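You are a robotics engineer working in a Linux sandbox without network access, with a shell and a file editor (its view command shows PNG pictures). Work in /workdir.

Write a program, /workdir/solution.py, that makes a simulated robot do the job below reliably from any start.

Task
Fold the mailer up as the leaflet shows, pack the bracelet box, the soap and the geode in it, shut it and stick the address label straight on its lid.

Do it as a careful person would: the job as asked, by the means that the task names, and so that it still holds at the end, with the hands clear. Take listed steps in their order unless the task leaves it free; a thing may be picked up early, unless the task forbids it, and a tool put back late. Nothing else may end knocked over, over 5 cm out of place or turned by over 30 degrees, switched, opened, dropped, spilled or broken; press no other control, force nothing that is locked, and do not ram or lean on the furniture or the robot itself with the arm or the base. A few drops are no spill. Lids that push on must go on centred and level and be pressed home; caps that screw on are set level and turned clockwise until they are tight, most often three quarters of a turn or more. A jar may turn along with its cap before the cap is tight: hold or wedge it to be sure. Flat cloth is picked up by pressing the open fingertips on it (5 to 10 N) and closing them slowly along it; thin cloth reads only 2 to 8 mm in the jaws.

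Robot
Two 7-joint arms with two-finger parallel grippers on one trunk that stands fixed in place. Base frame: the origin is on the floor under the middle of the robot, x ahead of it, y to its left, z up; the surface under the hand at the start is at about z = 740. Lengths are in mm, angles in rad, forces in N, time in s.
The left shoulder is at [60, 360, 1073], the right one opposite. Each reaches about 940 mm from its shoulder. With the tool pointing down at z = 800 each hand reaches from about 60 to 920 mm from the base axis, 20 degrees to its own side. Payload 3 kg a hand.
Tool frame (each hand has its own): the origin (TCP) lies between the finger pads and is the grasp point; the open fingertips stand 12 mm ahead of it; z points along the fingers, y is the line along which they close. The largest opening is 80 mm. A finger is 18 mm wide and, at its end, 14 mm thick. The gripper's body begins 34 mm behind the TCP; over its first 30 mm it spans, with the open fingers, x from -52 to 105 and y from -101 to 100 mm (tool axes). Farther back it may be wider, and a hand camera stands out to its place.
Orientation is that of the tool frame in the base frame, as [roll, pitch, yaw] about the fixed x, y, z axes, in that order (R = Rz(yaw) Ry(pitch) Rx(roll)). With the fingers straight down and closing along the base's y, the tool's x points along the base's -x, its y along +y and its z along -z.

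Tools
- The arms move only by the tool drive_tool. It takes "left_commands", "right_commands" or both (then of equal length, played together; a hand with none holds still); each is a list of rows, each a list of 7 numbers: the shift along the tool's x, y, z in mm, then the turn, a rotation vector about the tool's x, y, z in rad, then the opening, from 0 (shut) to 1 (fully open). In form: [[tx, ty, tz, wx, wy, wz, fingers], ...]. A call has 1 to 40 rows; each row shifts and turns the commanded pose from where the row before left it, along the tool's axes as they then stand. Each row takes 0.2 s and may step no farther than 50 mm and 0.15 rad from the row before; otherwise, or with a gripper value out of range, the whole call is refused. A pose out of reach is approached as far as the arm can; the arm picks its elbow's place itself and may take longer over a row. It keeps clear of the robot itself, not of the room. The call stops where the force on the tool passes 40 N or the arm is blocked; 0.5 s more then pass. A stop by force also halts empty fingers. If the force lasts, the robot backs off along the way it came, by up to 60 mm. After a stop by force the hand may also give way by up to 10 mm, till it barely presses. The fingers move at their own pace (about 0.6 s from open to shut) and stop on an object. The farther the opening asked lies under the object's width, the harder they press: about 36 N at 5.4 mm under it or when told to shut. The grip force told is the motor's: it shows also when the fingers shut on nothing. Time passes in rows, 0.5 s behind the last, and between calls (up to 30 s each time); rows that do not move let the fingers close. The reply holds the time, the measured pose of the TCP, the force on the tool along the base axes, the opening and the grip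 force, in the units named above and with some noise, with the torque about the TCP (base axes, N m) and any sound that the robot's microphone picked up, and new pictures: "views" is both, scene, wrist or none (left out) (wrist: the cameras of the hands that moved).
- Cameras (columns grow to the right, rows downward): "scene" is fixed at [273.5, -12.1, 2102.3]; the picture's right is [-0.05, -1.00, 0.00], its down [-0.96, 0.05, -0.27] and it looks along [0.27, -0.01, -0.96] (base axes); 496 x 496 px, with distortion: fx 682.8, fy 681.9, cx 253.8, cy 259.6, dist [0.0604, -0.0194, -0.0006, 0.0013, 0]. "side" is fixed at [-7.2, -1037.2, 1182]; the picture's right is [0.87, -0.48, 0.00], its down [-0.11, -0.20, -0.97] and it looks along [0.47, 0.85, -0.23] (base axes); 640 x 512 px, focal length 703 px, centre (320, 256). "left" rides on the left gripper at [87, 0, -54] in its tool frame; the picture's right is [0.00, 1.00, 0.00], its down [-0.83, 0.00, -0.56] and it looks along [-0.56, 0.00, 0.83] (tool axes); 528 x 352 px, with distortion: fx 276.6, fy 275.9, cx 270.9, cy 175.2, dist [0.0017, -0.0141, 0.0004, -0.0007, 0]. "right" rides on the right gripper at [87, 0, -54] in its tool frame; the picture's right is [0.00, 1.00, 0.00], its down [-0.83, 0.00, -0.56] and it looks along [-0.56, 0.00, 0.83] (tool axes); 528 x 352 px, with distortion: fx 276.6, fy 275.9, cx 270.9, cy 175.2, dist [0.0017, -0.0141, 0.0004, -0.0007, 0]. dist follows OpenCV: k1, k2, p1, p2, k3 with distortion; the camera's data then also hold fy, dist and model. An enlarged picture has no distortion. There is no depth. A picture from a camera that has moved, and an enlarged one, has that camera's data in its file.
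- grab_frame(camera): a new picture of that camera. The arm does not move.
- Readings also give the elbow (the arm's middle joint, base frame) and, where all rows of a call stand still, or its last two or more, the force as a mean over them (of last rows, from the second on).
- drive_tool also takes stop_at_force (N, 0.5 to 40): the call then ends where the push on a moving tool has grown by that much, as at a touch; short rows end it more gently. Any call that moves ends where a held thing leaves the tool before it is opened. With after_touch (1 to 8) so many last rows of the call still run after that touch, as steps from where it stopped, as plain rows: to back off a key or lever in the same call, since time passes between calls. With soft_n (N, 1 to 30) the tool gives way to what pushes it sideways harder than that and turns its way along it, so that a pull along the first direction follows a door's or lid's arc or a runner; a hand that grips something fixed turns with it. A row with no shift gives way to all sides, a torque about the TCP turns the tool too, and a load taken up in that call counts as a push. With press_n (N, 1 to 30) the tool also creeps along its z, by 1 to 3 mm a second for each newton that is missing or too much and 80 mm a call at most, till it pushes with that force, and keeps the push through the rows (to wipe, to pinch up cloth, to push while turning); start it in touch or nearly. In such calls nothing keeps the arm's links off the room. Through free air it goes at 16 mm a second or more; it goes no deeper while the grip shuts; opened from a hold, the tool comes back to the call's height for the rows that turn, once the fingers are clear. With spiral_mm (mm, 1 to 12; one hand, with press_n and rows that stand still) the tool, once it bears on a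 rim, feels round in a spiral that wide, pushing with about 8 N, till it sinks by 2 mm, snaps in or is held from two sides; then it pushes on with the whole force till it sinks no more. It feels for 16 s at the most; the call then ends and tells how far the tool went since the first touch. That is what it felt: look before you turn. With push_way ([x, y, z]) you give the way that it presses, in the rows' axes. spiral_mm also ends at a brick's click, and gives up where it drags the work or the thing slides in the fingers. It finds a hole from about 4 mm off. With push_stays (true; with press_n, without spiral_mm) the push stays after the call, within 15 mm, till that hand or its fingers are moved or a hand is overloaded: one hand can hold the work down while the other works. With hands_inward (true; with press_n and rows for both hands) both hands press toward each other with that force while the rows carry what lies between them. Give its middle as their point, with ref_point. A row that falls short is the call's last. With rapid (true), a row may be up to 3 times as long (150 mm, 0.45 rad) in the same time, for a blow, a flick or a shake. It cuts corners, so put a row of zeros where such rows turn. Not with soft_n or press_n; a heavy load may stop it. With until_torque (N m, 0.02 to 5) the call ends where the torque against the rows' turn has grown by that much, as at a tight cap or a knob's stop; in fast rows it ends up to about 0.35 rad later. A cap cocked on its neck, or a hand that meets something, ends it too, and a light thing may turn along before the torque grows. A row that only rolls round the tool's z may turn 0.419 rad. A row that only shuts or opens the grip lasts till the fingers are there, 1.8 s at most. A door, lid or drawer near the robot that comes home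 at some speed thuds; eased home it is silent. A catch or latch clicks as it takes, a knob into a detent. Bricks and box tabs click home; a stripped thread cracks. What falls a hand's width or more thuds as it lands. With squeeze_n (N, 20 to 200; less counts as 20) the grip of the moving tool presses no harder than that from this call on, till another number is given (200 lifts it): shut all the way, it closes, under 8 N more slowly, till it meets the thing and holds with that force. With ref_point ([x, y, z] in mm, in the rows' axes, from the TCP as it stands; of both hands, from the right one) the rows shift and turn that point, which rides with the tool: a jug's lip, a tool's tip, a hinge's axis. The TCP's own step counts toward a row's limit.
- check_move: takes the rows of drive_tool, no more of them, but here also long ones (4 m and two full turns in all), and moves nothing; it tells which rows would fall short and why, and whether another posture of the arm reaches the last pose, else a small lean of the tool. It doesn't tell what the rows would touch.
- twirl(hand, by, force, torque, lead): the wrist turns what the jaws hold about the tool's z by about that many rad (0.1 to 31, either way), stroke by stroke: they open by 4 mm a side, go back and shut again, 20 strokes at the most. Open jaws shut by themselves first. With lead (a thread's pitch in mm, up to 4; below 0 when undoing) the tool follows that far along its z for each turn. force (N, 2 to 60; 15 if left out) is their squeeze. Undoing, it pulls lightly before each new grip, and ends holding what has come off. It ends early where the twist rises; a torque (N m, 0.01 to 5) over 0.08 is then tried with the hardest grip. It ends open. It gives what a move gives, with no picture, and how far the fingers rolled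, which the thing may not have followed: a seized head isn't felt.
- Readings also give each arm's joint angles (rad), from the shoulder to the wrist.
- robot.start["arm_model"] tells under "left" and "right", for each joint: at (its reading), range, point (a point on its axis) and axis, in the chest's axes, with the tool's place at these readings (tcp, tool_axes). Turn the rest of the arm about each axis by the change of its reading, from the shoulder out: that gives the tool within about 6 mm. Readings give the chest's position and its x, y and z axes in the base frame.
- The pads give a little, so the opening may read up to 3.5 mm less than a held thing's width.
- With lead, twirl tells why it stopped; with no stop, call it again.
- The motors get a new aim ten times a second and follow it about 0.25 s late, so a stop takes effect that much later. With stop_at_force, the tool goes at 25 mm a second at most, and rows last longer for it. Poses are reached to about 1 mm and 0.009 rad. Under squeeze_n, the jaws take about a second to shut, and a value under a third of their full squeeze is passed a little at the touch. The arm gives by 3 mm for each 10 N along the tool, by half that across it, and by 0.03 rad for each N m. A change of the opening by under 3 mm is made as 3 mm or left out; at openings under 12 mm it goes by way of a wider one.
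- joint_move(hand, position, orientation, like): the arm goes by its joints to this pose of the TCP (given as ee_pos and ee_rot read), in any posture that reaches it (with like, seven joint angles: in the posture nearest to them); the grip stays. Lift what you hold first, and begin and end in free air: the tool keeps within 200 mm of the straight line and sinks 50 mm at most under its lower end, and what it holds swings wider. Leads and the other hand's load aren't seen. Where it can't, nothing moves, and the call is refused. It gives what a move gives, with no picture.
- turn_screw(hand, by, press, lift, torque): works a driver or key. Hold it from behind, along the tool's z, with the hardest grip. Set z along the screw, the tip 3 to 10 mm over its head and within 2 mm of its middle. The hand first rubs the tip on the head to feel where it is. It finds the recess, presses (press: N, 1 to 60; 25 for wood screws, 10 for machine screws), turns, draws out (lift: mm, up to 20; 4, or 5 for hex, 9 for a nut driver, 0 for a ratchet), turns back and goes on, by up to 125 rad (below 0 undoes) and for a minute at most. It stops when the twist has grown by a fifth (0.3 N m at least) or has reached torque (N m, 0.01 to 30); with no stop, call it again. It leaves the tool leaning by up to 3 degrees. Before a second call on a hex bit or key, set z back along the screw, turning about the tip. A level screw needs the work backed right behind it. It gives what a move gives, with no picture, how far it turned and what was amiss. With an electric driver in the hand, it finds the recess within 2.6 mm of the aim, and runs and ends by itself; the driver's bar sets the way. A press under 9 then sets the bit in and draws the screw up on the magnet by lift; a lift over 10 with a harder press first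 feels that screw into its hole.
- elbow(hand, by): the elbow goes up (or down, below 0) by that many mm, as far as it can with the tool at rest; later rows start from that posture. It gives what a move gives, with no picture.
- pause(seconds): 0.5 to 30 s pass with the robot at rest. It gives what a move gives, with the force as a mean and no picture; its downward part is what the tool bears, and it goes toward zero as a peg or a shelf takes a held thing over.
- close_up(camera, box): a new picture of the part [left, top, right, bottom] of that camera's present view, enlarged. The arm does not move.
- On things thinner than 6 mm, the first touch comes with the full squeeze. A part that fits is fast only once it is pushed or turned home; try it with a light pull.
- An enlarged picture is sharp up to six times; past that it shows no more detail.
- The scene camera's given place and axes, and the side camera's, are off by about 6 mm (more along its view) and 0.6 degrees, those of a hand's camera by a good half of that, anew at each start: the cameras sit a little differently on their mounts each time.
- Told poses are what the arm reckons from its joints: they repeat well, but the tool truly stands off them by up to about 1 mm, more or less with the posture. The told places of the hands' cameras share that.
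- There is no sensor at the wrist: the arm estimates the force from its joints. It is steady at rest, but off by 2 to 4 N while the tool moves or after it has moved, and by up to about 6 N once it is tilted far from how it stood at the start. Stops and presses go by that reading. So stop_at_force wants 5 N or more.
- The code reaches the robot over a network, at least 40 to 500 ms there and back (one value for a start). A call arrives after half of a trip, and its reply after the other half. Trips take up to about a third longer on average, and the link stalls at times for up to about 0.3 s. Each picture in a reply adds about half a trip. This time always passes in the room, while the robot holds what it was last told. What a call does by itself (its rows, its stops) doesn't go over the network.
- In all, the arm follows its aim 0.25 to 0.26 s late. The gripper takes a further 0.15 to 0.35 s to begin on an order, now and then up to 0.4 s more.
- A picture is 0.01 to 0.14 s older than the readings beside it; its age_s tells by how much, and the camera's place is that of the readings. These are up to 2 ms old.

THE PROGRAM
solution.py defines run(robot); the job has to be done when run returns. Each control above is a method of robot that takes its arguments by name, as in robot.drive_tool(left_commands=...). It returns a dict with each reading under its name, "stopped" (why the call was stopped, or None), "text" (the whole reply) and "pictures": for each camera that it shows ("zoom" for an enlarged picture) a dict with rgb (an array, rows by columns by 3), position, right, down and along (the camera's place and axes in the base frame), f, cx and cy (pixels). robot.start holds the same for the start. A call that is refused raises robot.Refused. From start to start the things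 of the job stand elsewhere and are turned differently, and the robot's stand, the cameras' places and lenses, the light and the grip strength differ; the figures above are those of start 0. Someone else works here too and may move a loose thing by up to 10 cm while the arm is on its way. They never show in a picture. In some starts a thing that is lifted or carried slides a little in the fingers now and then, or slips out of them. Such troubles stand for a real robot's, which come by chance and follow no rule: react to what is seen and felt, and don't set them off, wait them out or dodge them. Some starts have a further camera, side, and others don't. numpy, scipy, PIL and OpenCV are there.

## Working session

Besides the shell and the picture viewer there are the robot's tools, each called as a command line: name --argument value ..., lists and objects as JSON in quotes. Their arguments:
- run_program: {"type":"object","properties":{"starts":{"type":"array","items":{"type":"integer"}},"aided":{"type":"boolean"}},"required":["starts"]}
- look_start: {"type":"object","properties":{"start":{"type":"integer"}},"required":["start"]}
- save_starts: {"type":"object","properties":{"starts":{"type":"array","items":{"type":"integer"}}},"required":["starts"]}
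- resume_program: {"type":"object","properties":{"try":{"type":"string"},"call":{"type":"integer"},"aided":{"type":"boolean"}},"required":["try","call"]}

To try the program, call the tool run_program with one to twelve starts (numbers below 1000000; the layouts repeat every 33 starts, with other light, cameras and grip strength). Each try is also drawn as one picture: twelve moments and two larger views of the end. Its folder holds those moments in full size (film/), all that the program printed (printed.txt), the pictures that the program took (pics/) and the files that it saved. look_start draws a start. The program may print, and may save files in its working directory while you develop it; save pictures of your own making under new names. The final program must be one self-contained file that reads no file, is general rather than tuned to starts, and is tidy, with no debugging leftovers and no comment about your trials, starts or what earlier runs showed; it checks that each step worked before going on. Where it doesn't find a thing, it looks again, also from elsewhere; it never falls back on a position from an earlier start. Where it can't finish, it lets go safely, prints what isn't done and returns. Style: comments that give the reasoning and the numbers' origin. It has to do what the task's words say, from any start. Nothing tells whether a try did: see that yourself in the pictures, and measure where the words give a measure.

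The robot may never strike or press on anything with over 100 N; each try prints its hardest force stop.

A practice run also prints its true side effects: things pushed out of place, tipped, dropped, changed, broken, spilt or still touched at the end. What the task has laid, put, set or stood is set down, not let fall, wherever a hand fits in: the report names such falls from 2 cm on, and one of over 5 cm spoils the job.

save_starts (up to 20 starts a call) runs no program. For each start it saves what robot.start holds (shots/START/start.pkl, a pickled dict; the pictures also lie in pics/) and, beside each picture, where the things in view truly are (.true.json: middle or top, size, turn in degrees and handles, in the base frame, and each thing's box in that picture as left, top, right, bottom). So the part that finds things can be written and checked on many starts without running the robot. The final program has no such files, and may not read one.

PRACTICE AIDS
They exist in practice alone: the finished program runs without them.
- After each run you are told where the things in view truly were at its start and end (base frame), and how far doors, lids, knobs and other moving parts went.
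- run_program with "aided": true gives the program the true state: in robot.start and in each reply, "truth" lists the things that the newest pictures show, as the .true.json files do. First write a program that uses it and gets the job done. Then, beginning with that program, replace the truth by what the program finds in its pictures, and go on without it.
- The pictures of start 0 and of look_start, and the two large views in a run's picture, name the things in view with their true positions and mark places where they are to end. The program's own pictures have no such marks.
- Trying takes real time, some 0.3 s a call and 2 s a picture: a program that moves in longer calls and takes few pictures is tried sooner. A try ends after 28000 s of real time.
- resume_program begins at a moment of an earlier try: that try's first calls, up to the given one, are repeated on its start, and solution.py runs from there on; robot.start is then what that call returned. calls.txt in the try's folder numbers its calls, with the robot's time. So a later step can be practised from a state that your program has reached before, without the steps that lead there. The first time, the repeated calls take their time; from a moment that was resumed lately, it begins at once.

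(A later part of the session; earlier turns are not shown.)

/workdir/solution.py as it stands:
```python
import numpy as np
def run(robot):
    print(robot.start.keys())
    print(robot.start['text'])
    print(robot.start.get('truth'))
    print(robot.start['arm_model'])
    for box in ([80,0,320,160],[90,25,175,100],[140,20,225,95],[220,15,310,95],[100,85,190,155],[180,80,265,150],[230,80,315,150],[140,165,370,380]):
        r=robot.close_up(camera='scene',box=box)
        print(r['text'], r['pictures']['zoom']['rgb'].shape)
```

View /workdir/pics/leaf.png

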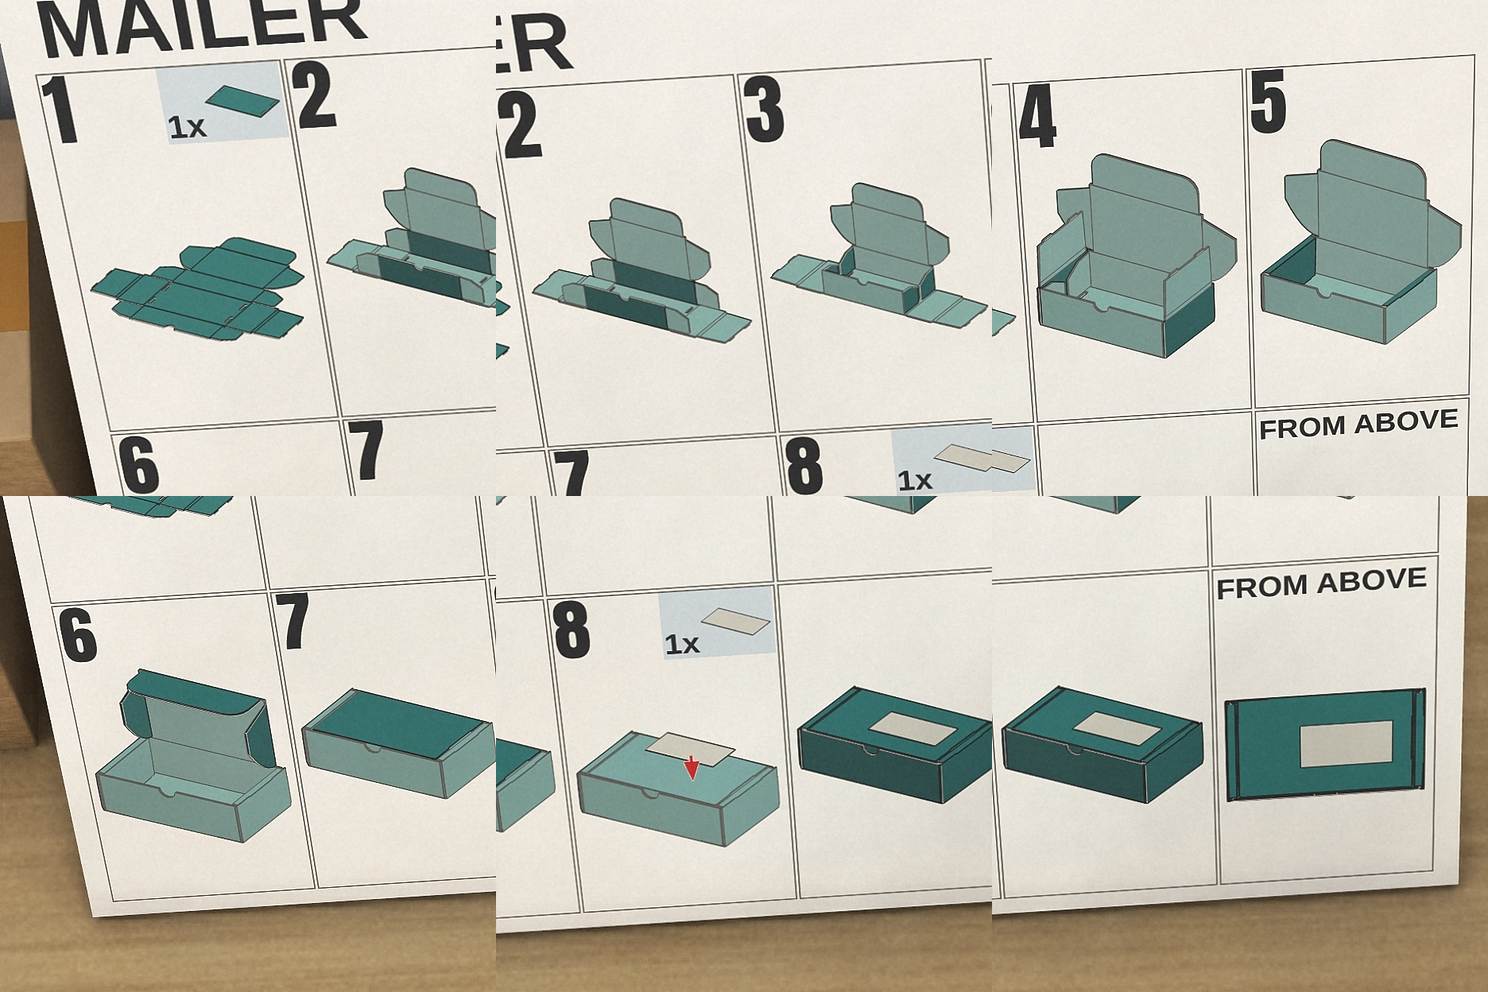

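View /workdir/pics/all.png

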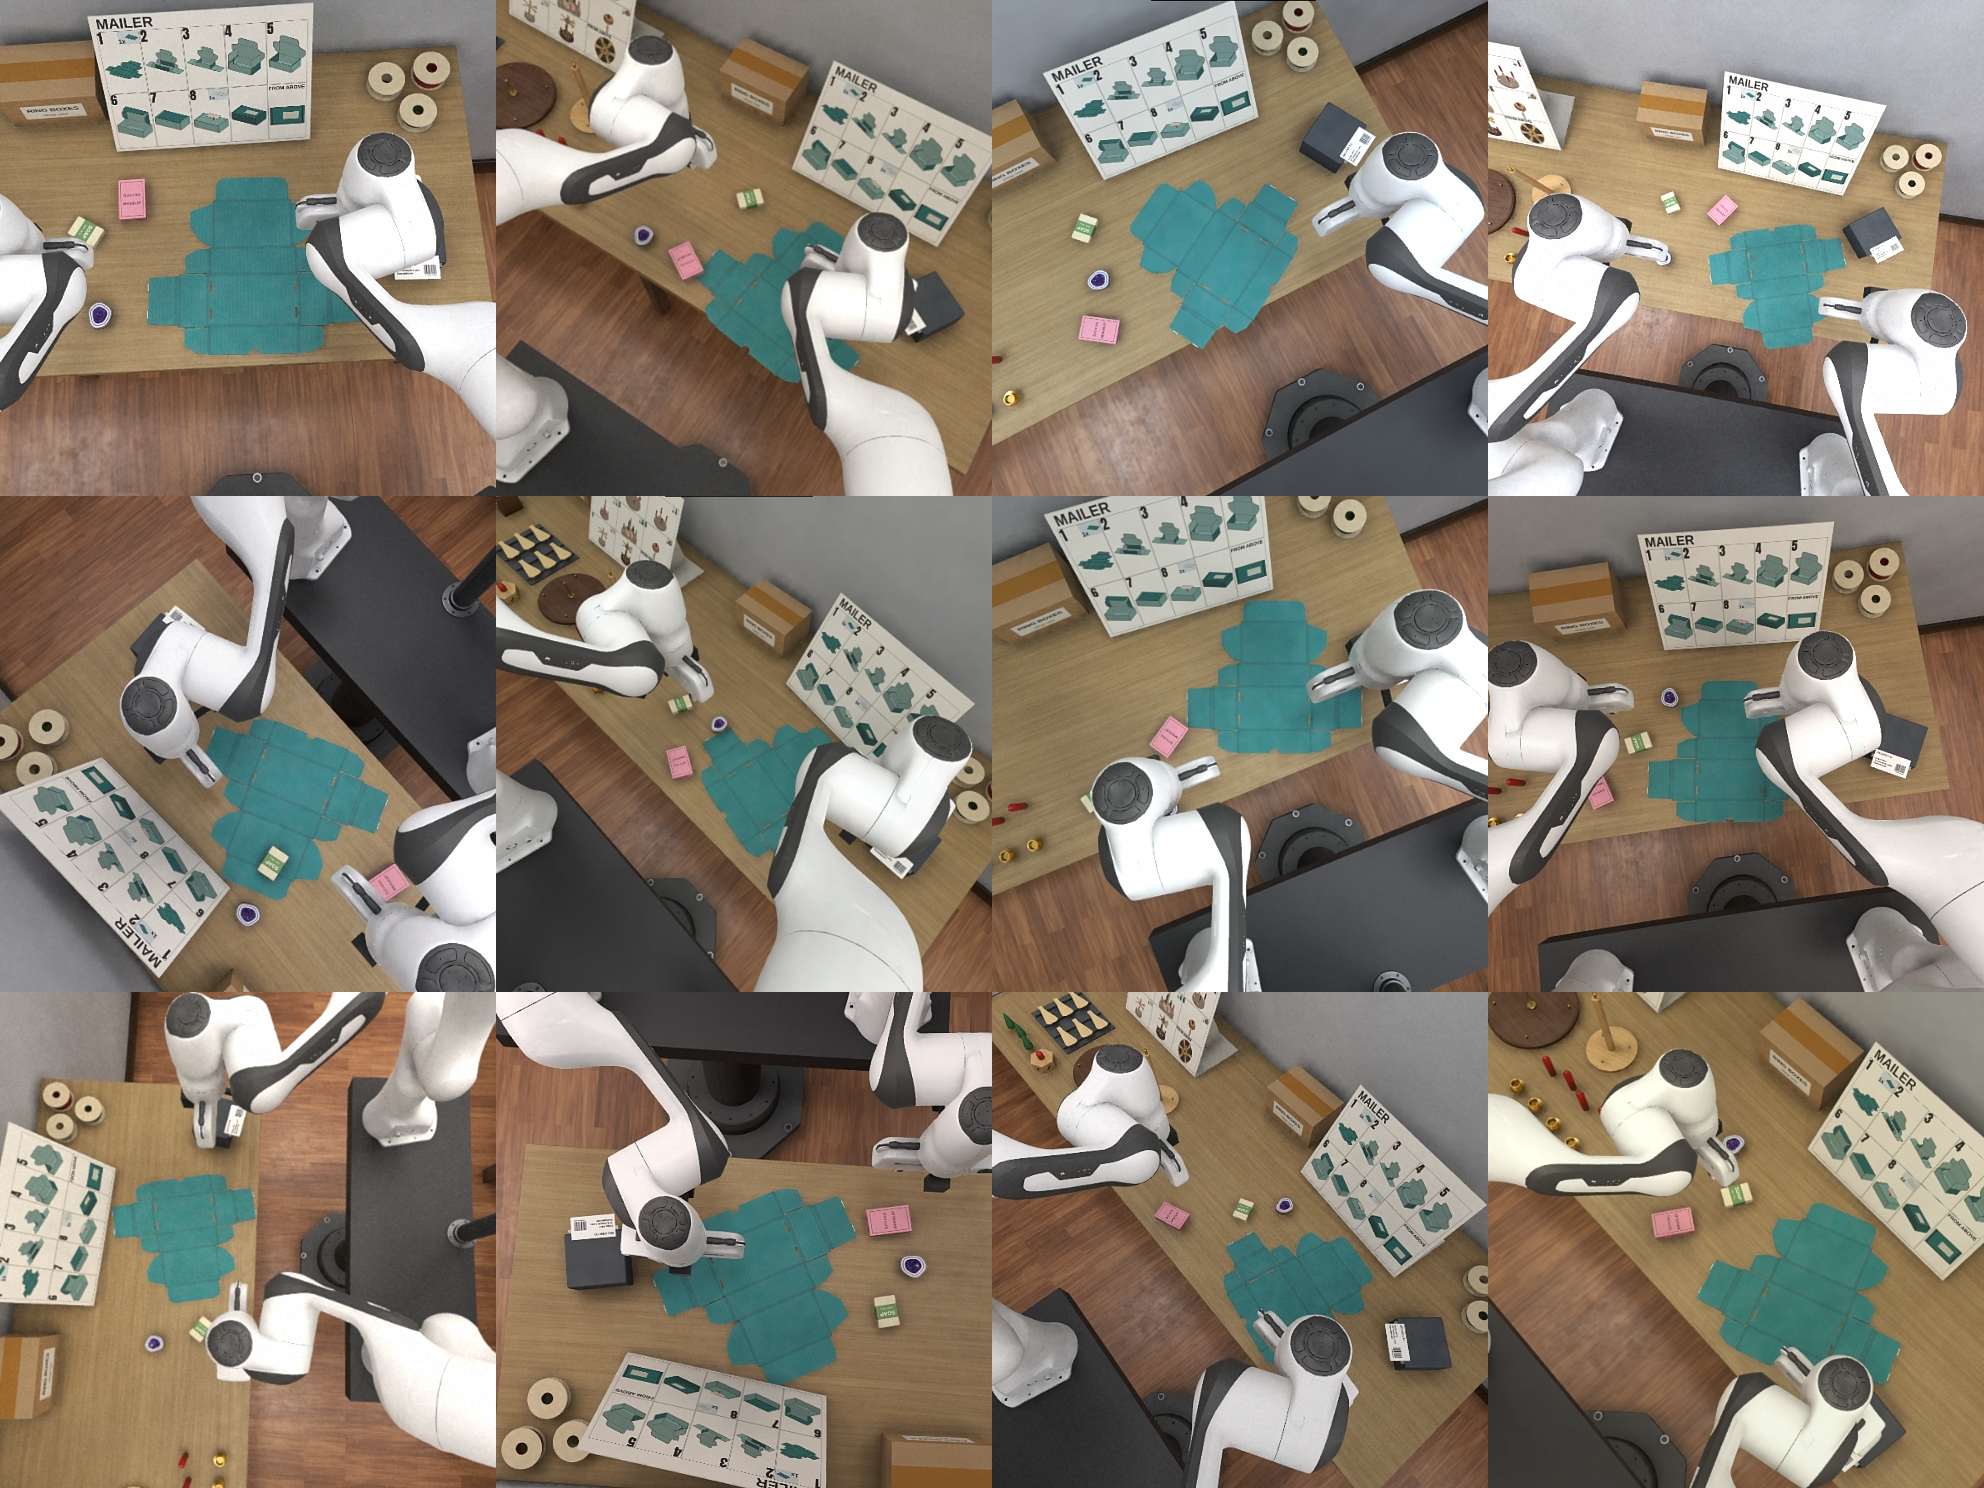

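View /workdir/runs/002_start0/pics/008_zoom.png

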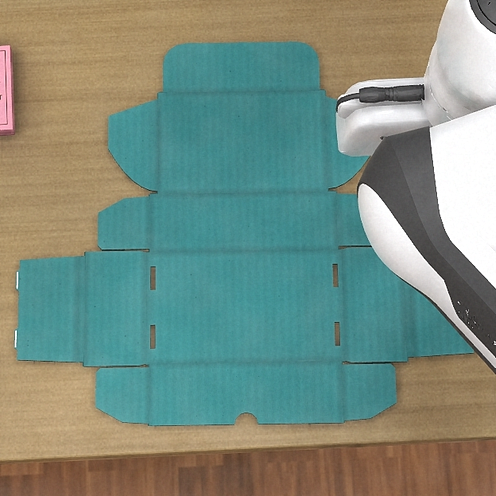

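```bash
cd /workdir; mkdir -p dev; cat > dev/lib0.py <<'E'
import numpy as np, time, os, sys
from scipy.spatial.transform import Rotation as Rot
np.set_printoptions(precision=1, suppress=True, linewidth=200)
def T(p, R):
    M=np.eye(4); M[:3,:3]=R; M[:3,3]=p; return M
def Rz(a): return Rot.from_euler('z',a,degrees=True).as_matrix()
def Ry(a): return Rot.from_euler('y',a,degrees=True).as_matrix()
def Rx(a): return Rot.from_euler('x',a,degrees=True).as_matrix()
DOWN=np.diag([-1.,1,-1])
class Bot:
    def __init__(s, robot):
        s.r=robot; s.last=robot.start
        s.open={h:robot.start[h+'_opening']/80 for h in ('left','right')}
        s.truth={}
        s.note(robot.start)
    def note(s,r):
        s.last=r
        for t in r.get('truth') or []: s.truth[t['name']]=t
        return r
    def pose(s,h):
        return T(s.last[h+'_ee_pos'], Rot.from_euler('xyz',s.last[h+'_ee_rot']).as_matrix())
    def rows(s,A,B,n,o):
        out=[]; rv=Rot.from_matrix(A[:3,:3].T@B[:3,:3]).as_rotvec()/n
        d=(B[:3,3]-A[:3,3])/n; R=A[:3,:3]
        for i in range(n):
            out.append([*map(float,R.T@d),*map(float,rv),float(np.clip(o,0,1))]); R=R@Rot.from_rotvec(rv).as_matrix()
        return out
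    def go(s,left=None,right=None,step=40,rstep=0.12,lo=None,ro=None,**kw):
        paths={h:(p if isinstance(p,list) else [p]) for h,p in (('left',left),('right',right)) if p is not None}
        if lo is not None: s.open['left']=lo/80
        if ro is not None: s.open['right']=ro/80
        cur={h:s.pose(h) for h in paths}; rows={h:[] for h in paths}
        for i in range(max(len(p) for p in paths.values())):
            n=1; nxt={h:p[min(i,len(p)-1)] for h,p in paths.items()}
            for h in paths:
                n=max(n,int(np.ceil(np.linalg.norm(nxt[h][:3,3]-cur[h][:3,3])/step)),int(np.ceil(Rot.from_matrix(cur[h][:3,:3].T@nxt[h][:3,:3]).magnitude()/rstep)))
            for h in paths: rows[h]+=s.rows(cur[h],nxt[h],n,s.open[h])
            cur=nxt
        N=len(next(iter(rows.values())))
        for k in range(0,N,40):
            r=s.note(s.r.drive_tool(**{h+'_commands':rows[h][k:k+40] for h in rows},**kw))
            if r['stopped']: print('STOP',r['stopped']); break
        return r
    def pic(s,c): return s.note(s.r.grab_frame(camera=c))['pictures'][c]
    def zoom(s,c,box): return s.note(s.r.close_up(camera=c,box=[float(b) for b in box]))['pictures']['zoom']
    def say(s,tag=''):
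        r=s.last
        print(tag,'t',r['time'],*[f"| {h[0]} {np.array(r[h+'_ee_pos'])} F {np.array(r[h+'_force'])} o {r[h+'_opening']}" for h in ('left','right')])
    def angles(s):
        print('   ', ', '.join(f"{t['name'][7:]} {t['now']:.0f}" for t in s.last.get('truth') or [] if 'now' in t), [ (t['centre'],t['yaw'],t.get('tilt')) for t in s.last.get('truth') or [] if t['name']=='mailer'])
def project(pic,P):
    d=np.asarray(P,float)-pic['position']; z=d@np.array(pic['along']); x=d@np.array(pic['right'])/z; y=d@np.array(pic['down'])/z
    k=pic.get('dist')
    if k is not None:
        r2=x*x+y*y; g=1+k[0]*r2+k[1]*r2*r2+k[4]*r2**3
        x,y=x*g+2*k[2]*x*y+k[3]*(r2+2*x*x), y*g+k[2]*(r2+2*y*y)+2*k[3]*x*y
    return np.stack([pic['f']*x+pic['cx'],pic.get('fy',pic['f'])*y+pic['cy']],-1)
def zoom_at(b,cam,P,half):
    pic=b.r.start['pictures'][cam] if cam in b.r.start.get('pictures',{}) else b.pic(cam)
    c=project(pic,P)
    return b.zoom(cam,[c[0]-half,c[1]-half,c[0]+half,c[1]+half])
E
cat > dev/e1.py <<'E'
def run(robot):
    b=Bot(robot)
    print(os.getcwd(), os.listdir('.'))
    t=time.time()
    b.go(left=T([600,420,1000],DOWN),right=T([600,-420,1000],DOWN)); b.say(); print(b.last['text'], time.time()-t)
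    for P in ([650,-15,741],[560,-150,741],[560,130,741],[760,-100,741],[760,70,741],[500,-15,741]):
        zoom_at(b,'scene',P,120 if P[0]==650 else 45)
    print(b.last['truth']); print(time.time()-t)
    # look at the right hand from the side camera
    b.go(right=T([350,-400,1000],Rz(-29)@DOWN)); b.say()
    zoom_at(b,'side',[350,-400,1090],160)
    zoom_at(b,'side',[350,-400,1010],60)
    b.go(right=T([350,-400,1000],Rz(61)@DOWN)); b.say()
    zoom_at(b,'side',[350,-400,1090],160)
    zoom_at(b,'side',[350,-400,1010],60)
    b.go(right=T([350,-400,1000],Rz(61)@DOWN),ro=0); b.go(right=T([350,-400,1000],Rz(61)@DOWN),ro=0); b.say()
    zoom_at(b,'side',[350,-400,1010],60)
    print(time.time()-t)
E
cat dev/lib0.py dev/e1.py > solution.py
```

```text
(no output)
```

run_program --starts '[0]' --aided true

```text
start 0: the program crashed; ended at 3 s after 7 calls; force stops 0; side effects: none; picture: runs/003_start0/film.png
truly, at the start (base frame, mm): mailer middle [581.0, -15.0, 741.0], turned -92.0 degrees; bracelet box middle [807.0, 230.0, 749.0], turned -89.0 degrees; mailer inside top [585.0, -15.0, 743.0], turned -92.0 degrees; soap middle [740.0, 326.0, 749.0], turned 148.0 degrees; geode middle [561.0, 294.0, 749.0], turned -91.0 degrees; address label middle [613.0, -336.0, 815.0], turned -92.0 degrees; mailer right back ear middle [659.0, -131.0, 741.0], turned to 0.0 degrees (shut 90.0, open 0.0); mailer right inner wall middle [575.0, -202.0, 741.0], turned to 0.0 degrees (shut 90.0, open 0.0); mailer right wall top middle [576.0, -170.0, 741.0], turned to 0.0 degrees (shut 90.0, open 0.0); label feeder middle [673.0, -338.0, 777.0], turned -92.0 degrees; mailer right outer wall middle [577.0, -138.0, 741.0], turned to -0.0 degrees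 (shut 90.0, open 0.0); mailer right lid wing middle [743.0, -124.0, 741.0], turned to 0.0 degrees (shut 90.0, open 0.0); mailer left inner wall middle [587.0, 171.0, 741.0], turned to 0.0 degrees (shut 90.0, open 0.0); mailer right front ear middle [496.0, -126.0, 741.0], turned to -0.0 degrees (shut 90.0, open 0.0); mailer left wall top middle [586.0, 140.0, 741.0], turned to 0.0 degrees (shut 90.0, open 0.0); mailer back wall middle [665.0, -18.0, 741.0], turned to -0.0 degrees (shut 90.0, open 0.0)
truly, at the end (base frame, mm): mailer middle [581.0, -15.0, 741.0], turned -92.0 degrees; bracelet box middle [807.0, 230.0, 749.0], turned -89.0 degrees; mailer inside top [585.0, -15.0, 743.0], turned -92.0 degrees; soap middle [740.0, 326.0, 749.0], turned 148.0 degrees; geode middle [561.0, 294.0, 749.0], turned -91.0 degrees; address label middle [613.0, -336.0, 815.0], turned -92.0 degrees; label feeder middle [673.0, -338.0, 777.0], turned -92.0 degrees; red candle middle [619.0, 604.0, 774.0], turned -90.0 degrees; candle cup middle [522.0, 606.0, 754.0], turned 90.0 degrees; red candle middle [607.0, 666.0, 774.0], turned -90.0 degrees; mailer right inner wall middle [575.0, -202.0, 741.0], turned to 0.0 degrees (shut 90.0, open 0.0); mailer left inner wall middle [587.0, 171.0, 741.0], turned to 0.0 degrees (shut 90.0, open 0.0); mailer right wall top middle [576.0, -170.0, 741.0], turned to 0.0 degrees (shut 90.0, open 0.0); candle cup middle [522.0, 674.0, 754.0], turned 90.0 degrees; mailer left wall top middle [586.0, 140.0, 741.0], turned to 0.0 degrees (shut 90.0, open 0.0); red candle middle [619.0, 728.0, 774.0], turned -90.0 degrees
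truly, parts that move: mailer right back ear turns from 90 (shut) to 0 (open) degrees: 0 at the start, 0 to 0 on the way, 0 at the end; mailer right inner wall turns from 90 (shut) to 0 (open) degrees: 0 at the start, 0 to 0 on the way, 0 at the end; mailer right wall top turns from 90 (shut) to 0 (open) degrees: 0 at the start, 0 to 0 on the way, 0 at the end; mailer right outer wall turns from 90 (shut) to 0 (open) degrees: -0 at the start, -0 to -0 on the way, -0 at the end; mailer right lid wing turns from 90 (shut) to 0 (open) degrees: 0 at the start, 0 to 0 on the way, 0 at the end; mailer left inner wall turns from 90 (shut) to 0 (open) degrees: 0 at the start, 0 to 0 on the way, 0 at the end; mailer right front ear turns from 90 (shut) to 0 (open) degrees: -0 at the start, -0 to -0 on the way, -0 at the end; mailer left wall top turns from 90 (shut) to 0 (open) degrees: 0 at the start, 0 to 0 on the way, 0 at the end
bel', 'centre': [613.0, -336.0, 815.0], 'size': [88.0, 46.0, 0.0], 'yaw': -92.0, 'tilt': 0, 'foot_top_z': [815.0, 816.0]}, {'name': 'label feeder', 'centre': [673.0, -338.0, 777.0], 'size': [120.0, 118.0, 75.0], 'yaw': -92.0, 'tilt': 0, 'foot_top_z': [740.0, 815.0]}, {'name': 'red candle', 'centre': [619.0, 604.0, 774.0], 'size': [18.0, 18.0, 68.0], 'yaw': -90.0, 'tilt': 0, 'foot_top_z': [740.0, 808.0]}, {'name': 'candle cup', 'centre': [522.0, 606.0, 754.0], 'size': [36.0, 36.0, 28.0], 'yaw': 90.0, 'tilt': 0, 'foot_top_z': [740.0, 768.0]}, {'name': 'red candle', 'centre': [607.0, 666.0, 774.0], 'size': [18.0, 18.0, 68.0], 'yaw': -90.0, 'tilt': 0, 'foot_top_z': [740.0, 808.0]}, {'name': 'mailer right inner wall', 'centre': [575.0, -202.0, 741.0], 'handles': [[575.0, -222.0, 741.0]], 'moves': 'turns', 'axis': [-1.0, 0.03, 0.0], 'pivot': [576.0, -173.0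, 741.0], 'now': 0.0, 'shut_open': [90.0, 0.0]}, {'name': 'mailer left inner wall', 'centre': [587.0, 171.0, 741.0], 'handles': [[588.0, 192.0, 741.0]], 'moves': 'turns', 'axis': [1.0, -0.03, 0.0], 'pivot': [587.0, 143.0, 741.0], 'now': 0.0, 'shut_open': [90.0, 0.0]}, {'name': 'mailer right wall top', 'centre': [576.0, -170.0, 741.0], 'moves': 'turns', 'axis': [-1.0, 0.03, 0.0], 'pivot': [576.0, -166.0, 741.0], 'now': 0.0, 'shut_open': [90.0, 0.0]}, {'name': 'candle cup', 'centre': [522.0, 674.0, 754.0], 'size': [36.0, 36.0, 28.0], 'yaw': 90.0, 'tilt': 0, 'foot_top_z': [740.0, 768.0]}, {'name': 'mailer left wall top', 'centre': [586.0, 140.0, 741.0], 'moves': 'turns', 'axis': [1.0, -0.03, 0.0], 'pivot': [586.0, 136.0, 741.0], 'now': 0.0, 'shut_open': [90.0, 0.0]}, {'name': 'red candle', 'centre': [619.0, 728.0, 774.0], 'size': [18.0, 18.0, 68.0], 'yaw': -90.0, 'tilt': 0, 'foot_top_z': [740.0, 808.0]}]
3.3581507205963135
Traceback (most recent call last):
  File "solution.py", line 71, in run
    b.go(right=T([350,-400,1000],Rz(-29)@DOWN)); b.say()
    ~~~~^^^^^^^^^^^^^^^^^^^^^^^^^^^^^^^^^^^^^^^
  File "solution.py", line 32, in go
    cur={h:s.pose(h) for h in paths}; rows={h:[] for h in paths}
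           ~~~~~~^^^
  File "solution.py", line 21, in pose
    return T(s.last[h+'_ee_pos'], Rot.from_euler('xyz',s.last[h+'_ee_rot']).as_matrix())
             ~~~~~~^^^^^^^^^^^^^
KeyError: 'right_ee_pos'
```

```bash
cd /workdir; head -c 1200 runs/003_start0/printed.txt; python3 - <<'E'
import re
s=open('dev/lib0.py').read()
s=s.replace("        s.last=r\n","        s.last={**s.last,**r}\n")
open('dev/lib0.py','w').write(s)
s=open('dev/e1.py').read()
s=s.replace("print(b.last['truth']); ","").replace("print(b.last['text'], time.time()-t)","")
open('dev/e1.py','w').write(s)
E
cat dev/lib0.py dev/e1.py > solution.py
cat > dev/mont.py <<'E'
import sys
from PIL import Image
# usage: mont.py out cols scale files...
out,cols,sc=sys.argv[1],int(sys.argv[2]),float(sys.argv[3])
ims=[Image.open(f).convert('RGB') for f in sys.argv[4:]]
ims=[i.resize((int(i.width*sc),int(i.height*sc)),Image.LANCZOS) for i in ims]
w=max(i.width for i in ims); h=max(i.height for i in ims)
W=Image.new('RGB',(w*cols,h*((len(ims)+cols-1)//cols)))
for k,im in enumerate(ims): W.paste(im,((k%cols)*w,(k//cols)*h))
W.save(out)
E
```

```text
/workdir/runs/003_start0 ['.link', 'solution.py', 'printed.txt', 'pics']
 t 1.8 | l [600.7 419.8 999.4] F [ 1.5  0.5 -0.9] o 80.0 | r [ 600.2 -420.9 1000.1] F [ 0.3  1.3 -0.1] o 80.0
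time: 1.8
left_ee_pos: [600.7, 419.8, 999.4]
left_ee_rot: [-3.14, 0.0, -3.14]
left_force: [1.5, 0.5, -0.9]
left_ft_torque: [-0.08, 0.02, 0.03]
left_opening: 80.0
left_grip_force: 0.1
left_joint angles: [-0.049, 0.072, -0.063, 2.176, 0.007, 0.894, -0.115]
left_elbow: [164.1, 370.1, 1381.9]
right_ee_pos: [600.2, -420.9, 1000.1]
right_ee_rot: [3.138, 0.0, -3.14]
right_force: [0.3, 1.3, -0.1]
right_ft_torque: [-0.1, -0.02, -0.07]
right_opening: 80.0
right_grip_force: 0.0
right_joint angles: [-0.019, 0.07, -0.096, 2.176, 0.012, 0.897, -0.124]
right_elbow: [164.1, -370.1, 1383.3]
left joints allow a turn about the tool's z of: [3.491, -2.094]
right joints allow a turn about the tool's z of: [2.094, -3.491]
chest position: [0.1, 0.1, 1073.2]
chest axes: [[1.0, 0.0, -0.0001], [0.0, 1.0, -0.0001], [0.0001, 0.0001, 1.0]] 0.9535229206085205
[{'name': 'mailer', 'centre': [581.0, -15.0, 741.0], 'size': [186.0, 108.0, 3.0], 'yaw': -92.0, 'tilt': 0, 'foot_top_z': [740.0, 743.0]}, {'name': 'bracelet box', 'centre': [8
```

run_program --starts '[0]'

```text
start 0: the program ran to its end; ended at 13 s after 16 calls; force stops 0; side effects: none; picture: runs/004_start0/film.png
truly, at the start (base frame, mm): mailer middle [581.0, -15.0, 741.0], turned -92.0 degrees; bracelet box middle [807.0, 230.0, 749.0], turned -89.0 degrees; mailer inside top [585.0, -15.0, 743.0], turned -92.0 degrees; soap middle [740.0, 326.0, 749.0], turned 148.0 degrees; geode middle [561.0, 294.0, 749.0], turned -91.0 degrees; address label middle [613.0, -336.0, 815.0], turned -92.0 degrees; mailer right back ear middle [659.0, -131.0, 741.0], turned to 0.0 degrees (shut 90.0, open 0.0); mailer right inner wall middle [575.0, -202.0, 741.0], turned to 0.0 degrees (shut 90.0, open 0.0); mailer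 right wall top middle [576.0, -170.0, 741.0], turned to 0.0 degrees (shut 90.0, open 0.0); label feeder middle [673.0, -338.0, 777.0], turned -92.0 degrees; mailer right outer wall middle [577.0, -138.0, 741.0], turned to -0.0 degrees (shut 90.0, open 0.0); mailer right lid wing middle [743.0, -124.0, 741.0], turned to 0.0 degrees (shut 90.0, open 0.0); mailer left inner wall middle [587.0, 171.0, 741.0], turned to 0.0 degrees (shut 90.0, open 0.0); mailer right front ear middle [496.0, -126.0, 741.0], turned to -0.0 degrees (shut 90.0, open 0.0); mailer left wall top middle [586.0, 140.0, 741.0], turned to 0.0 degrees (shut 90.0, open 0.0); mailer back wall middle [665.0, -18.0, 741.0], turned to -0.0 degrees (shut 90.0, open 0.0)
truly, at the end (base frame, mm): mailer middle [581.0, -15.0, 741.0], turned -92.0 degrees; bracelet box middle [807.0, 230.0, 749.0], turned -89.0 degrees; mailer inside top [585.0, -15.0, 743.0], turned -92.0 degrees; soap middle [740.0, 326.0, 749.0], turned 148.0 degrees; geode middle [561.0, 294.0, 749.0], turned -91.0 degrees; address label middle [613.0, -336.0, 815.0], turned -92.0 degrees; red candle middle [619.0, 604.0, 774.0], turned -90.0 degrees; candle cup middle [522.0, 606.0, 754.0], turned 90.0 degrees; red candle middle [607.0, 666.0, 774.0], turned -90.0 degrees; mailer left inner wall middle [587.0, 171.0, 741.0], turned to 0.0 degrees (shut 90.0, open 0.0); candle cup middle [522.0, 674.0, 754.0], turned 90.0 degrees; mailer left wall top middle [586.0, 140.0, 741.0], turned to 0.0 degrees (shut 90.0, open 0.0); red candle middle [619.0, 728.0, 774.0], turned -90.0 degrees; mailer right inner wall middle [575.0, -202.0, 741.0], turned to 0.0 degrees (shut 90.0, open 0.0); label feeder middle [673.0, -338.0, 777.0], turned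 -92.0 degrees; mailer right front ear middle [496.0, -126.0, 741.0], turned to -0.0 degrees (shut 90.0, open 0.0)
truly, parts that move: mailer right back ear turns from 90 (shut) to 0 (open) degrees: 0 at the start, 0 to 0 on the way, 0 at the end; mailer right inner wall turns from 90 (shut) to 0 (open) degrees: 0 at the start, 0 to 0 on the way, 0 at the end; mailer right wall top turns from 90 (shut) to 0 (open) degrees: 0 at the start, 0 to 0 on the way, 0 at the end; mailer right outer wall turns from 90 (shut) to 0 (open) degrees: -0 at the start, -0 to -0 on the way, -0 at the end; mailer right lid wing turns from 90 (shut) to 0 (open) degrees: 0 at the start, 0 to 0 on the way, 0 at the end; mailer left inner wall turns from 90 (shut) to 0 (open) degrees: 0 at the start, 0 to 0 on the way, 0 at the end; mailer right front ear turns from 90 (shut) to 0 (open) degrees: -0 at the start, -0 to -0 on the way, -0 at the end; mailer left wall top turns from 90 (shut) to 0 (open) degrees: 0 at the start, 0 to 0 on the way, 0 at the end
/workdir/runs/004_start0 ['.link', 'solution.py', 'printed.txt', 'pics']
 t 1.8 | l [600.7 419.8 999.4] F [ 1.5  0.5 -0.9] o 80.0 | r [ 600.2 -420.9 1000.1] F [ 0.3  1.3 -0.1] o 80.0
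3.6539361476898193
 t 5.7 | l [600.2 419.8 999.9] F [ 0.9  1.  -1.1] o 80.0 | r [ 349.9 -399.1 1000.8] F [ 0.6  0.8 -0.7] o 80.0
 t 9.5 | l [600.3 419.8 999.8] F [ 1.1  1.  -1.1] o 80.0 | r [ 350.6 -399.5  999.2] F [-0.5  0.2 -0.6] o 80.0
 t 12.9 | l [600.4 419.9 999.9] F [ 0.7  0.8 -1. ] o 80.0 | r [ 350.2 -400.2  999.3] F [-0.9  0.3 -0.7] o 0.0
11.505492925643921
```

```bash
cd /workdir; P=runs/004_start0/pics; ls $P; python3 dev/mont.py pics/m.png 3 1 $P/00[1-6]_zoom.png; python3 dev/mont.py pics/m2.png 3 1 $P/00[7-9]_zoom.png $P/01?_zoom.png; cat $P/008_zoom.json
```

```text
000_left.json
000_left.png
000_right.json
000_right.png
000_scene.json
000_scene.png
000_side.json
000_side.png
002_zoom.json
002_zoom.png
003_zoom.json
003_zoom.png
004_zoom.json
004_zoom.png
005_zoom.json
005_zoom.png
006_zoom.json
006_zoom.png
007_zoom.json
007_zoom.png
010_zoom.json
010_zoom.png
011_zoom.json
011_zoom.png
013_zoom.json
013_zoom.png
014_zoom.json
014_zoom.png
018_zoom.json
018_zoom.pngcat: runs/004_start0/pics/008_zoom.json: No such file or directory
```

View /workdir/pics/m.png

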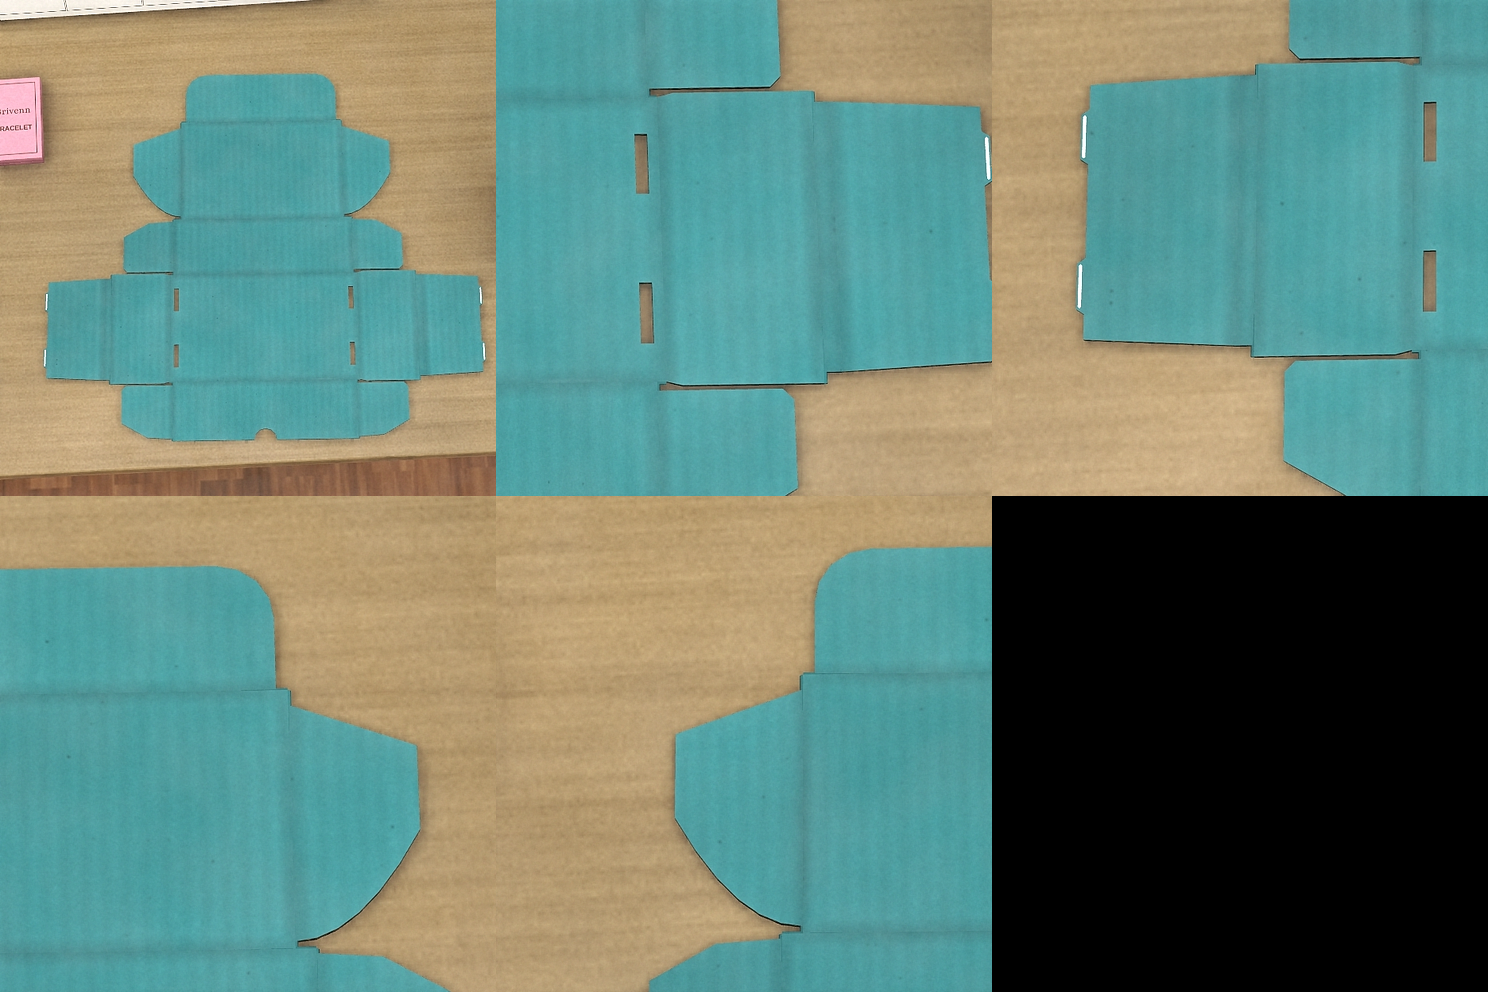

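View /workdir/pics/m2.png

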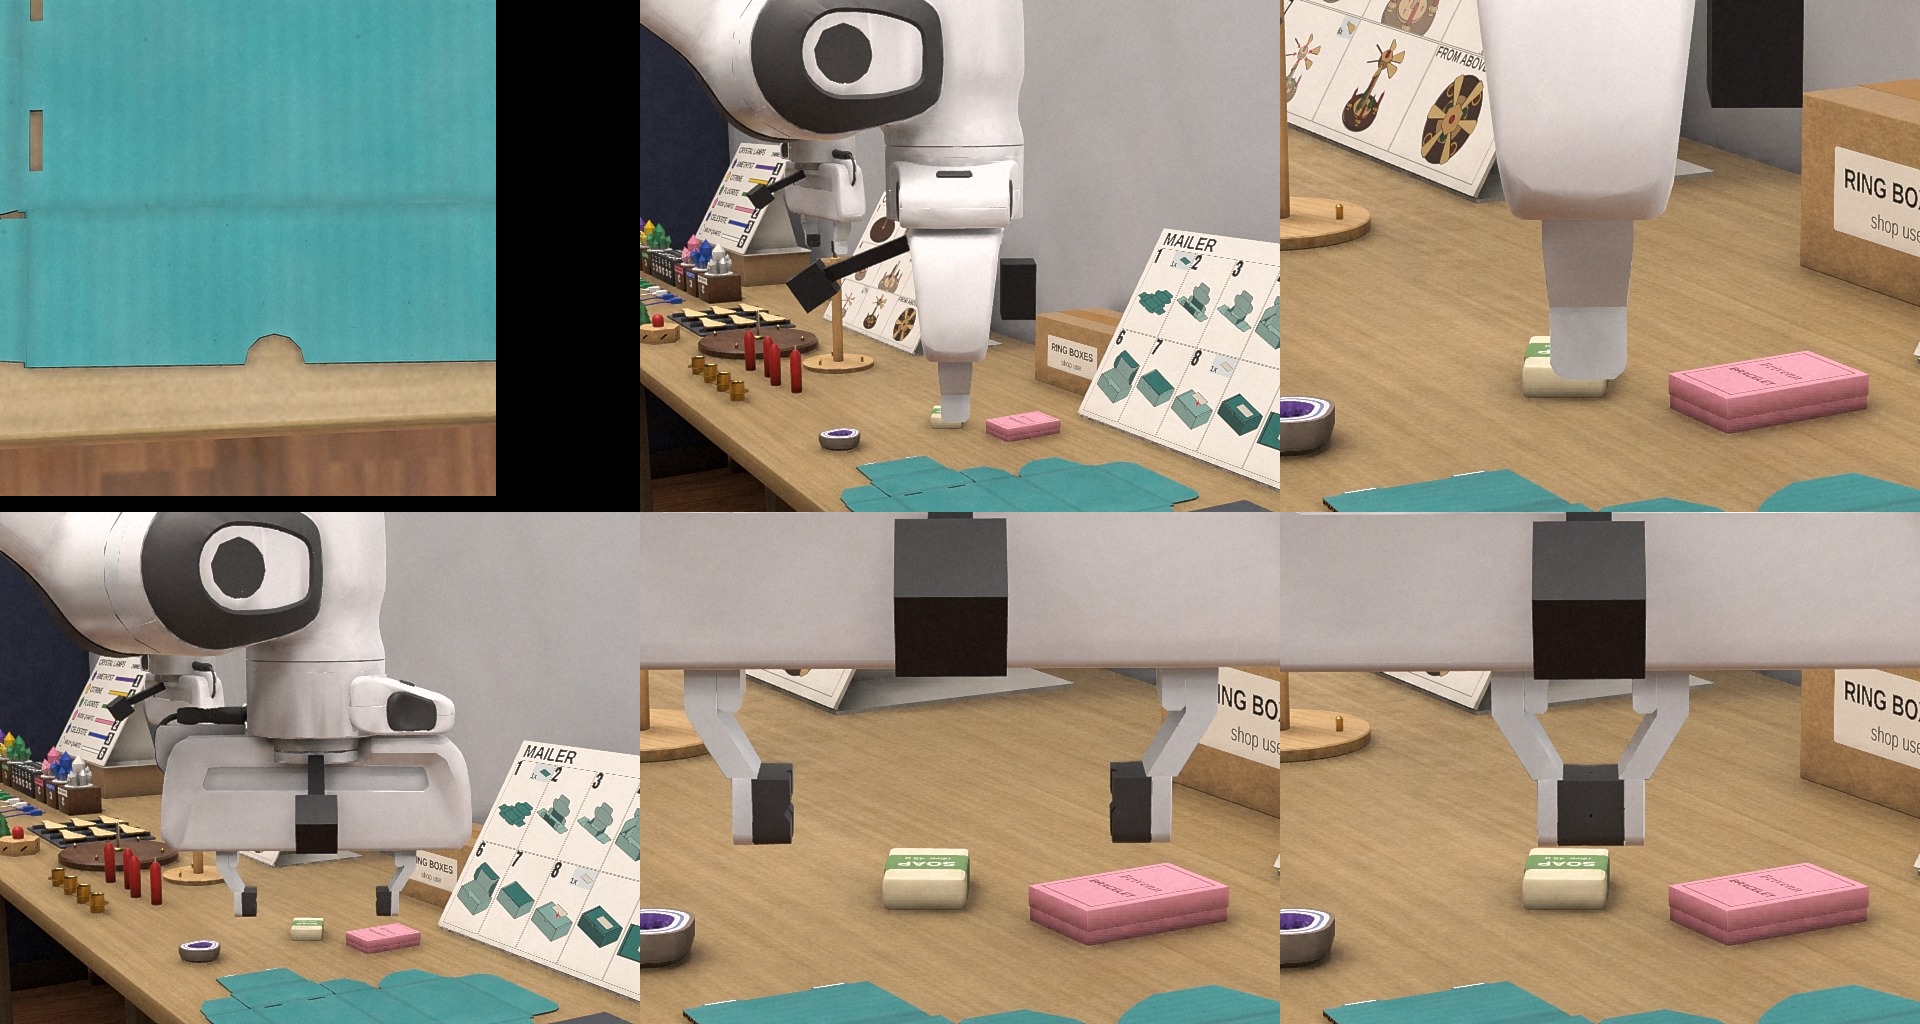

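```bash
cd /workdir; cat > dev/u.py <<'E'
import json, numpy as np, cv2
from PIL import Image
exec(open('/workdir/dev/lib0.py').read())
def load(p):
    p=p[:-4] if p.endswith('.png') else p
    d=json.load(open(p+'.json')); d['rgb']=np.array(Image.open(p+'.png').convert('RGB')); return d
def rect(pic,O,U,V,ur,vr,s):
    u,v=np.meshgrid(np.arange(ur[0],ur[1],1/s),np.arange(vr[1],vr[0],-1/s))
    P=np.array(O,float)+u[...,None]*np.array(U)+v[...,None]*np.array(V)
    q=project(pic,P).astype(np.float32)
    return cv2.remap(pic['rgb'],q[...,0],q[...,1],cv2.INTER_CUBIC)
def grid(im,ur,vr,s,step=10,lab=20):
    im=im.copy(); o=im.copy()
    for u in range(int(np.ceil(ur[0]/step)*step),int(ur[1]),step):
        x=int(round((u-ur[0])*s)); cv2.line(o,(x,0),(x,im.shape[0]),(255,255,0),1)
        if u%lab==0: cv2.putText(im,str(u),(x-10,12),0,.4,(255,0,0),1);cv2.putText(o,str(u),(x-10,12),0,.4,(255,0,0),1)
    for v in range(int(np.ceil(vr[0]/step)*step),int(vr[1]),step):
        y=int(round((vr[1]-v)*s)); cv2.line(o,(0,y),(im.shape[1],y),(255,255,0),1)
        if v%lab==0: cv2.putText(im,str(v),(0,y+4),0,.4,(255,0,0),1);cv2.putText(o,str(v),(0,y+4),0,.4,(255,0,0),1)
    return cv2.addWeighted(im,.7,o,.3,0)
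E
python3 - <<'E'
exec(open('/workdir/dev/u.py').read())
P='runs/004_start0/pics/'
a=np.radians(-92); U=np.array([np.cos(a),np.sin(a),0]); V=np.array([-U[1],U[0],0])
pics=[load(P+f'00{i}_zoom') for i in range(2,8)]
s=5; ur=(-240,240); vr=(-140,300)
O=np.array([581,-15,742.])
for it in range(2):
    im=rect(pics[0],O,U,V,ur,vr,s)
    for p in pics[1:]:
        r=rect(p,O,U,V,ur,vr,s); m=cv2.erode((r.sum(2)>0).astype(np.uint8),np.ones((15,15)))>0; im[m]=r[m]
    f=im.astype(int); m=((f[...,2]-f[...,0])>-5).astype(np.uint8)&(f.sum(2)>0)
    m=cv2.morphologyEx(m.astype(np.uint8),cv2.MORPH_OPEN,np.ones((3,3)))
    cs,hi=cv2.findContours(m,cv2.RETR_CCOMP,cv2.CHAIN_APPROX_NONE)
    k=max(range(len(cs)),key=lambda i:cv2.contourArea(cs[i]))
    mm=lambda c:np.c_[c[:,0,0]/s+ur[0],vr[1]-c[:,0,1]/s]
    sl=[mm(cs[i]) for i in range(len(cs)) if hi[0][i][3]==k and cv2.contourArea(cs[i])>50*s*s]
    c=np.array([(x.min(0)+x.max(0))/2 for x in sl]); print(c,[x.max(0)-x.min(0) for x in sl])
    cm=c.mean(0); d=c[c[:,0]>0].mean(0)-c[c[:,0]<0].mean(0); O=O+cm[0]*U+cm[1]*V; a+=np.arctan2(d[1],d[0]); U=np.array([np.cos(a),np.sin(a),0]); V=np.array([-U[1],U[0],0])
print(O,np.degrees(a))
print(mm(cv2.approxPolyDP(cs[k],3,True)).round(1).tolist())
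Image.fromarray(grid(im,ur,vr,s)[:,1100:]).resize((910,1540),Image.LANCZOS).save('pics/m.png')
E
```

```text
[[ 98.5 -40. ]
 [-74.3 -39.6]
 [ 98.6  16.2]
 [-74.1  16.6]] [array([ 4.6, 22.4]), array([ 4.6, 22.4]), array([ 4.8, 22.4]), array([ 4.6, 22.4])]
[[ 86.3 -28.2]
 [-86.4 -28.1]
 [ 86.3  28.2]
 [-86.3  28.2]] [array([ 4.6, 22.4]), array([ 4.8, 22.2]), array([ 4.6, 22.4]), array([ 4.6, 22.4])]
[568.9 -26.7 742. ] -92.14926031286036
[[-63.0, 265.2], [-70.2, 260.4], [-75.2, 253.2], [-76.8, 245.4], [-76.8, 216.6], [-81.0, 215.8], [-82.2, 214.6], [-82.6, 208.8], [-130.0, 191.4], [-130.2, 159.0], [-125.4, 149.8], [-115.0, 134.8], [-105.4, 124.6], [-97.4, 118.6], [-89.2, 115.0], [-83.2, 114.2], [-82.4, 112.8], [-88.6, 112.2], [-91.4, 109.2], [-114.0, 107.8], [-139.0, 93.4], [-139.2, 61.2], [-135.2, 56.8], [-130.0, 56.6], [-130.0, 55.4], [-151.4, 54.8], [-152.2, 51.0], [-212.8, 47.8], [-213.0, 39.0], [-216.0, 36.4], [-216.0, 20.0], [-213.2, 17.6], [-213.0, -15.6], [-213.4, -17.6], [-216.2, -20.0], [-216.2, -36.2], [-213.2, -39.0], [-213.0, -47.8], [-152.2, -51.2], [-151.2, -55.4], [-98.6, -55.4], [-94.4, -54.2], [-91.0, -55.0], [-91.0, -56.8], [-135.2, -56.8], [-139.4, -61.2], [-139.2, -93.6], [-114.0, -107.8], [-91.2, -109.4], [-90.4, -111.4], [-11.2, -111.4], [-9.6, -106.0], [-4.6, -101.6], [0.6, -100.6], [4.8, -101.8], [9.2, -106.0], [11.2, -111.4], [84.6, -111.6], [88.8, -111.4], [93.0, -109.2], [114.8, -107.4], [139.4, -93.2], [139.2, -60.8], [135.6, -57.0], [91.0, -56.8], [91.0, -55.0], [94.2, -54.2], [102.0, -55.6], [151.4, -55.4], [151.8, -52.0], [153.0, -51.2], [210.8, -48.4], [212.6, -47.6], [213.4, -40.0], [215.8, -36.0], [216.0, -32.0], [215.8, -19.4], [213.6, -16.6], [213.4, 17.4], [216.0, 20.6], [216.0, 36.6], [213.4, 39.2], [213.2, 48.0], [152.4, 51.0], [151.2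, 55.2], [125.8, 55.4], [125.8, 56.8], [135.0, 56.8], [139.4, 61.4], [138.8, 94.0], [115.0, 107.6], [91.8, 109.2], [89.4, 112.0], [82.6, 112.8], [83.2, 114.2], [90.2, 115.4], [98.0, 119.0], [105.4, 124.4], [114.0, 133.2], [122.8, 145.0], [130.6, 158.2], [130.6, 190.8], [129.6, 192.2], [83.0, 209.0], [82.8, 214.8], [77.2, 216.8], [77.4, 244.6], [75.8, 253.0], [71.6, 259.6], [63.6, 265.2], [50.8, 267.0], [-55.0, 266.8]]
```

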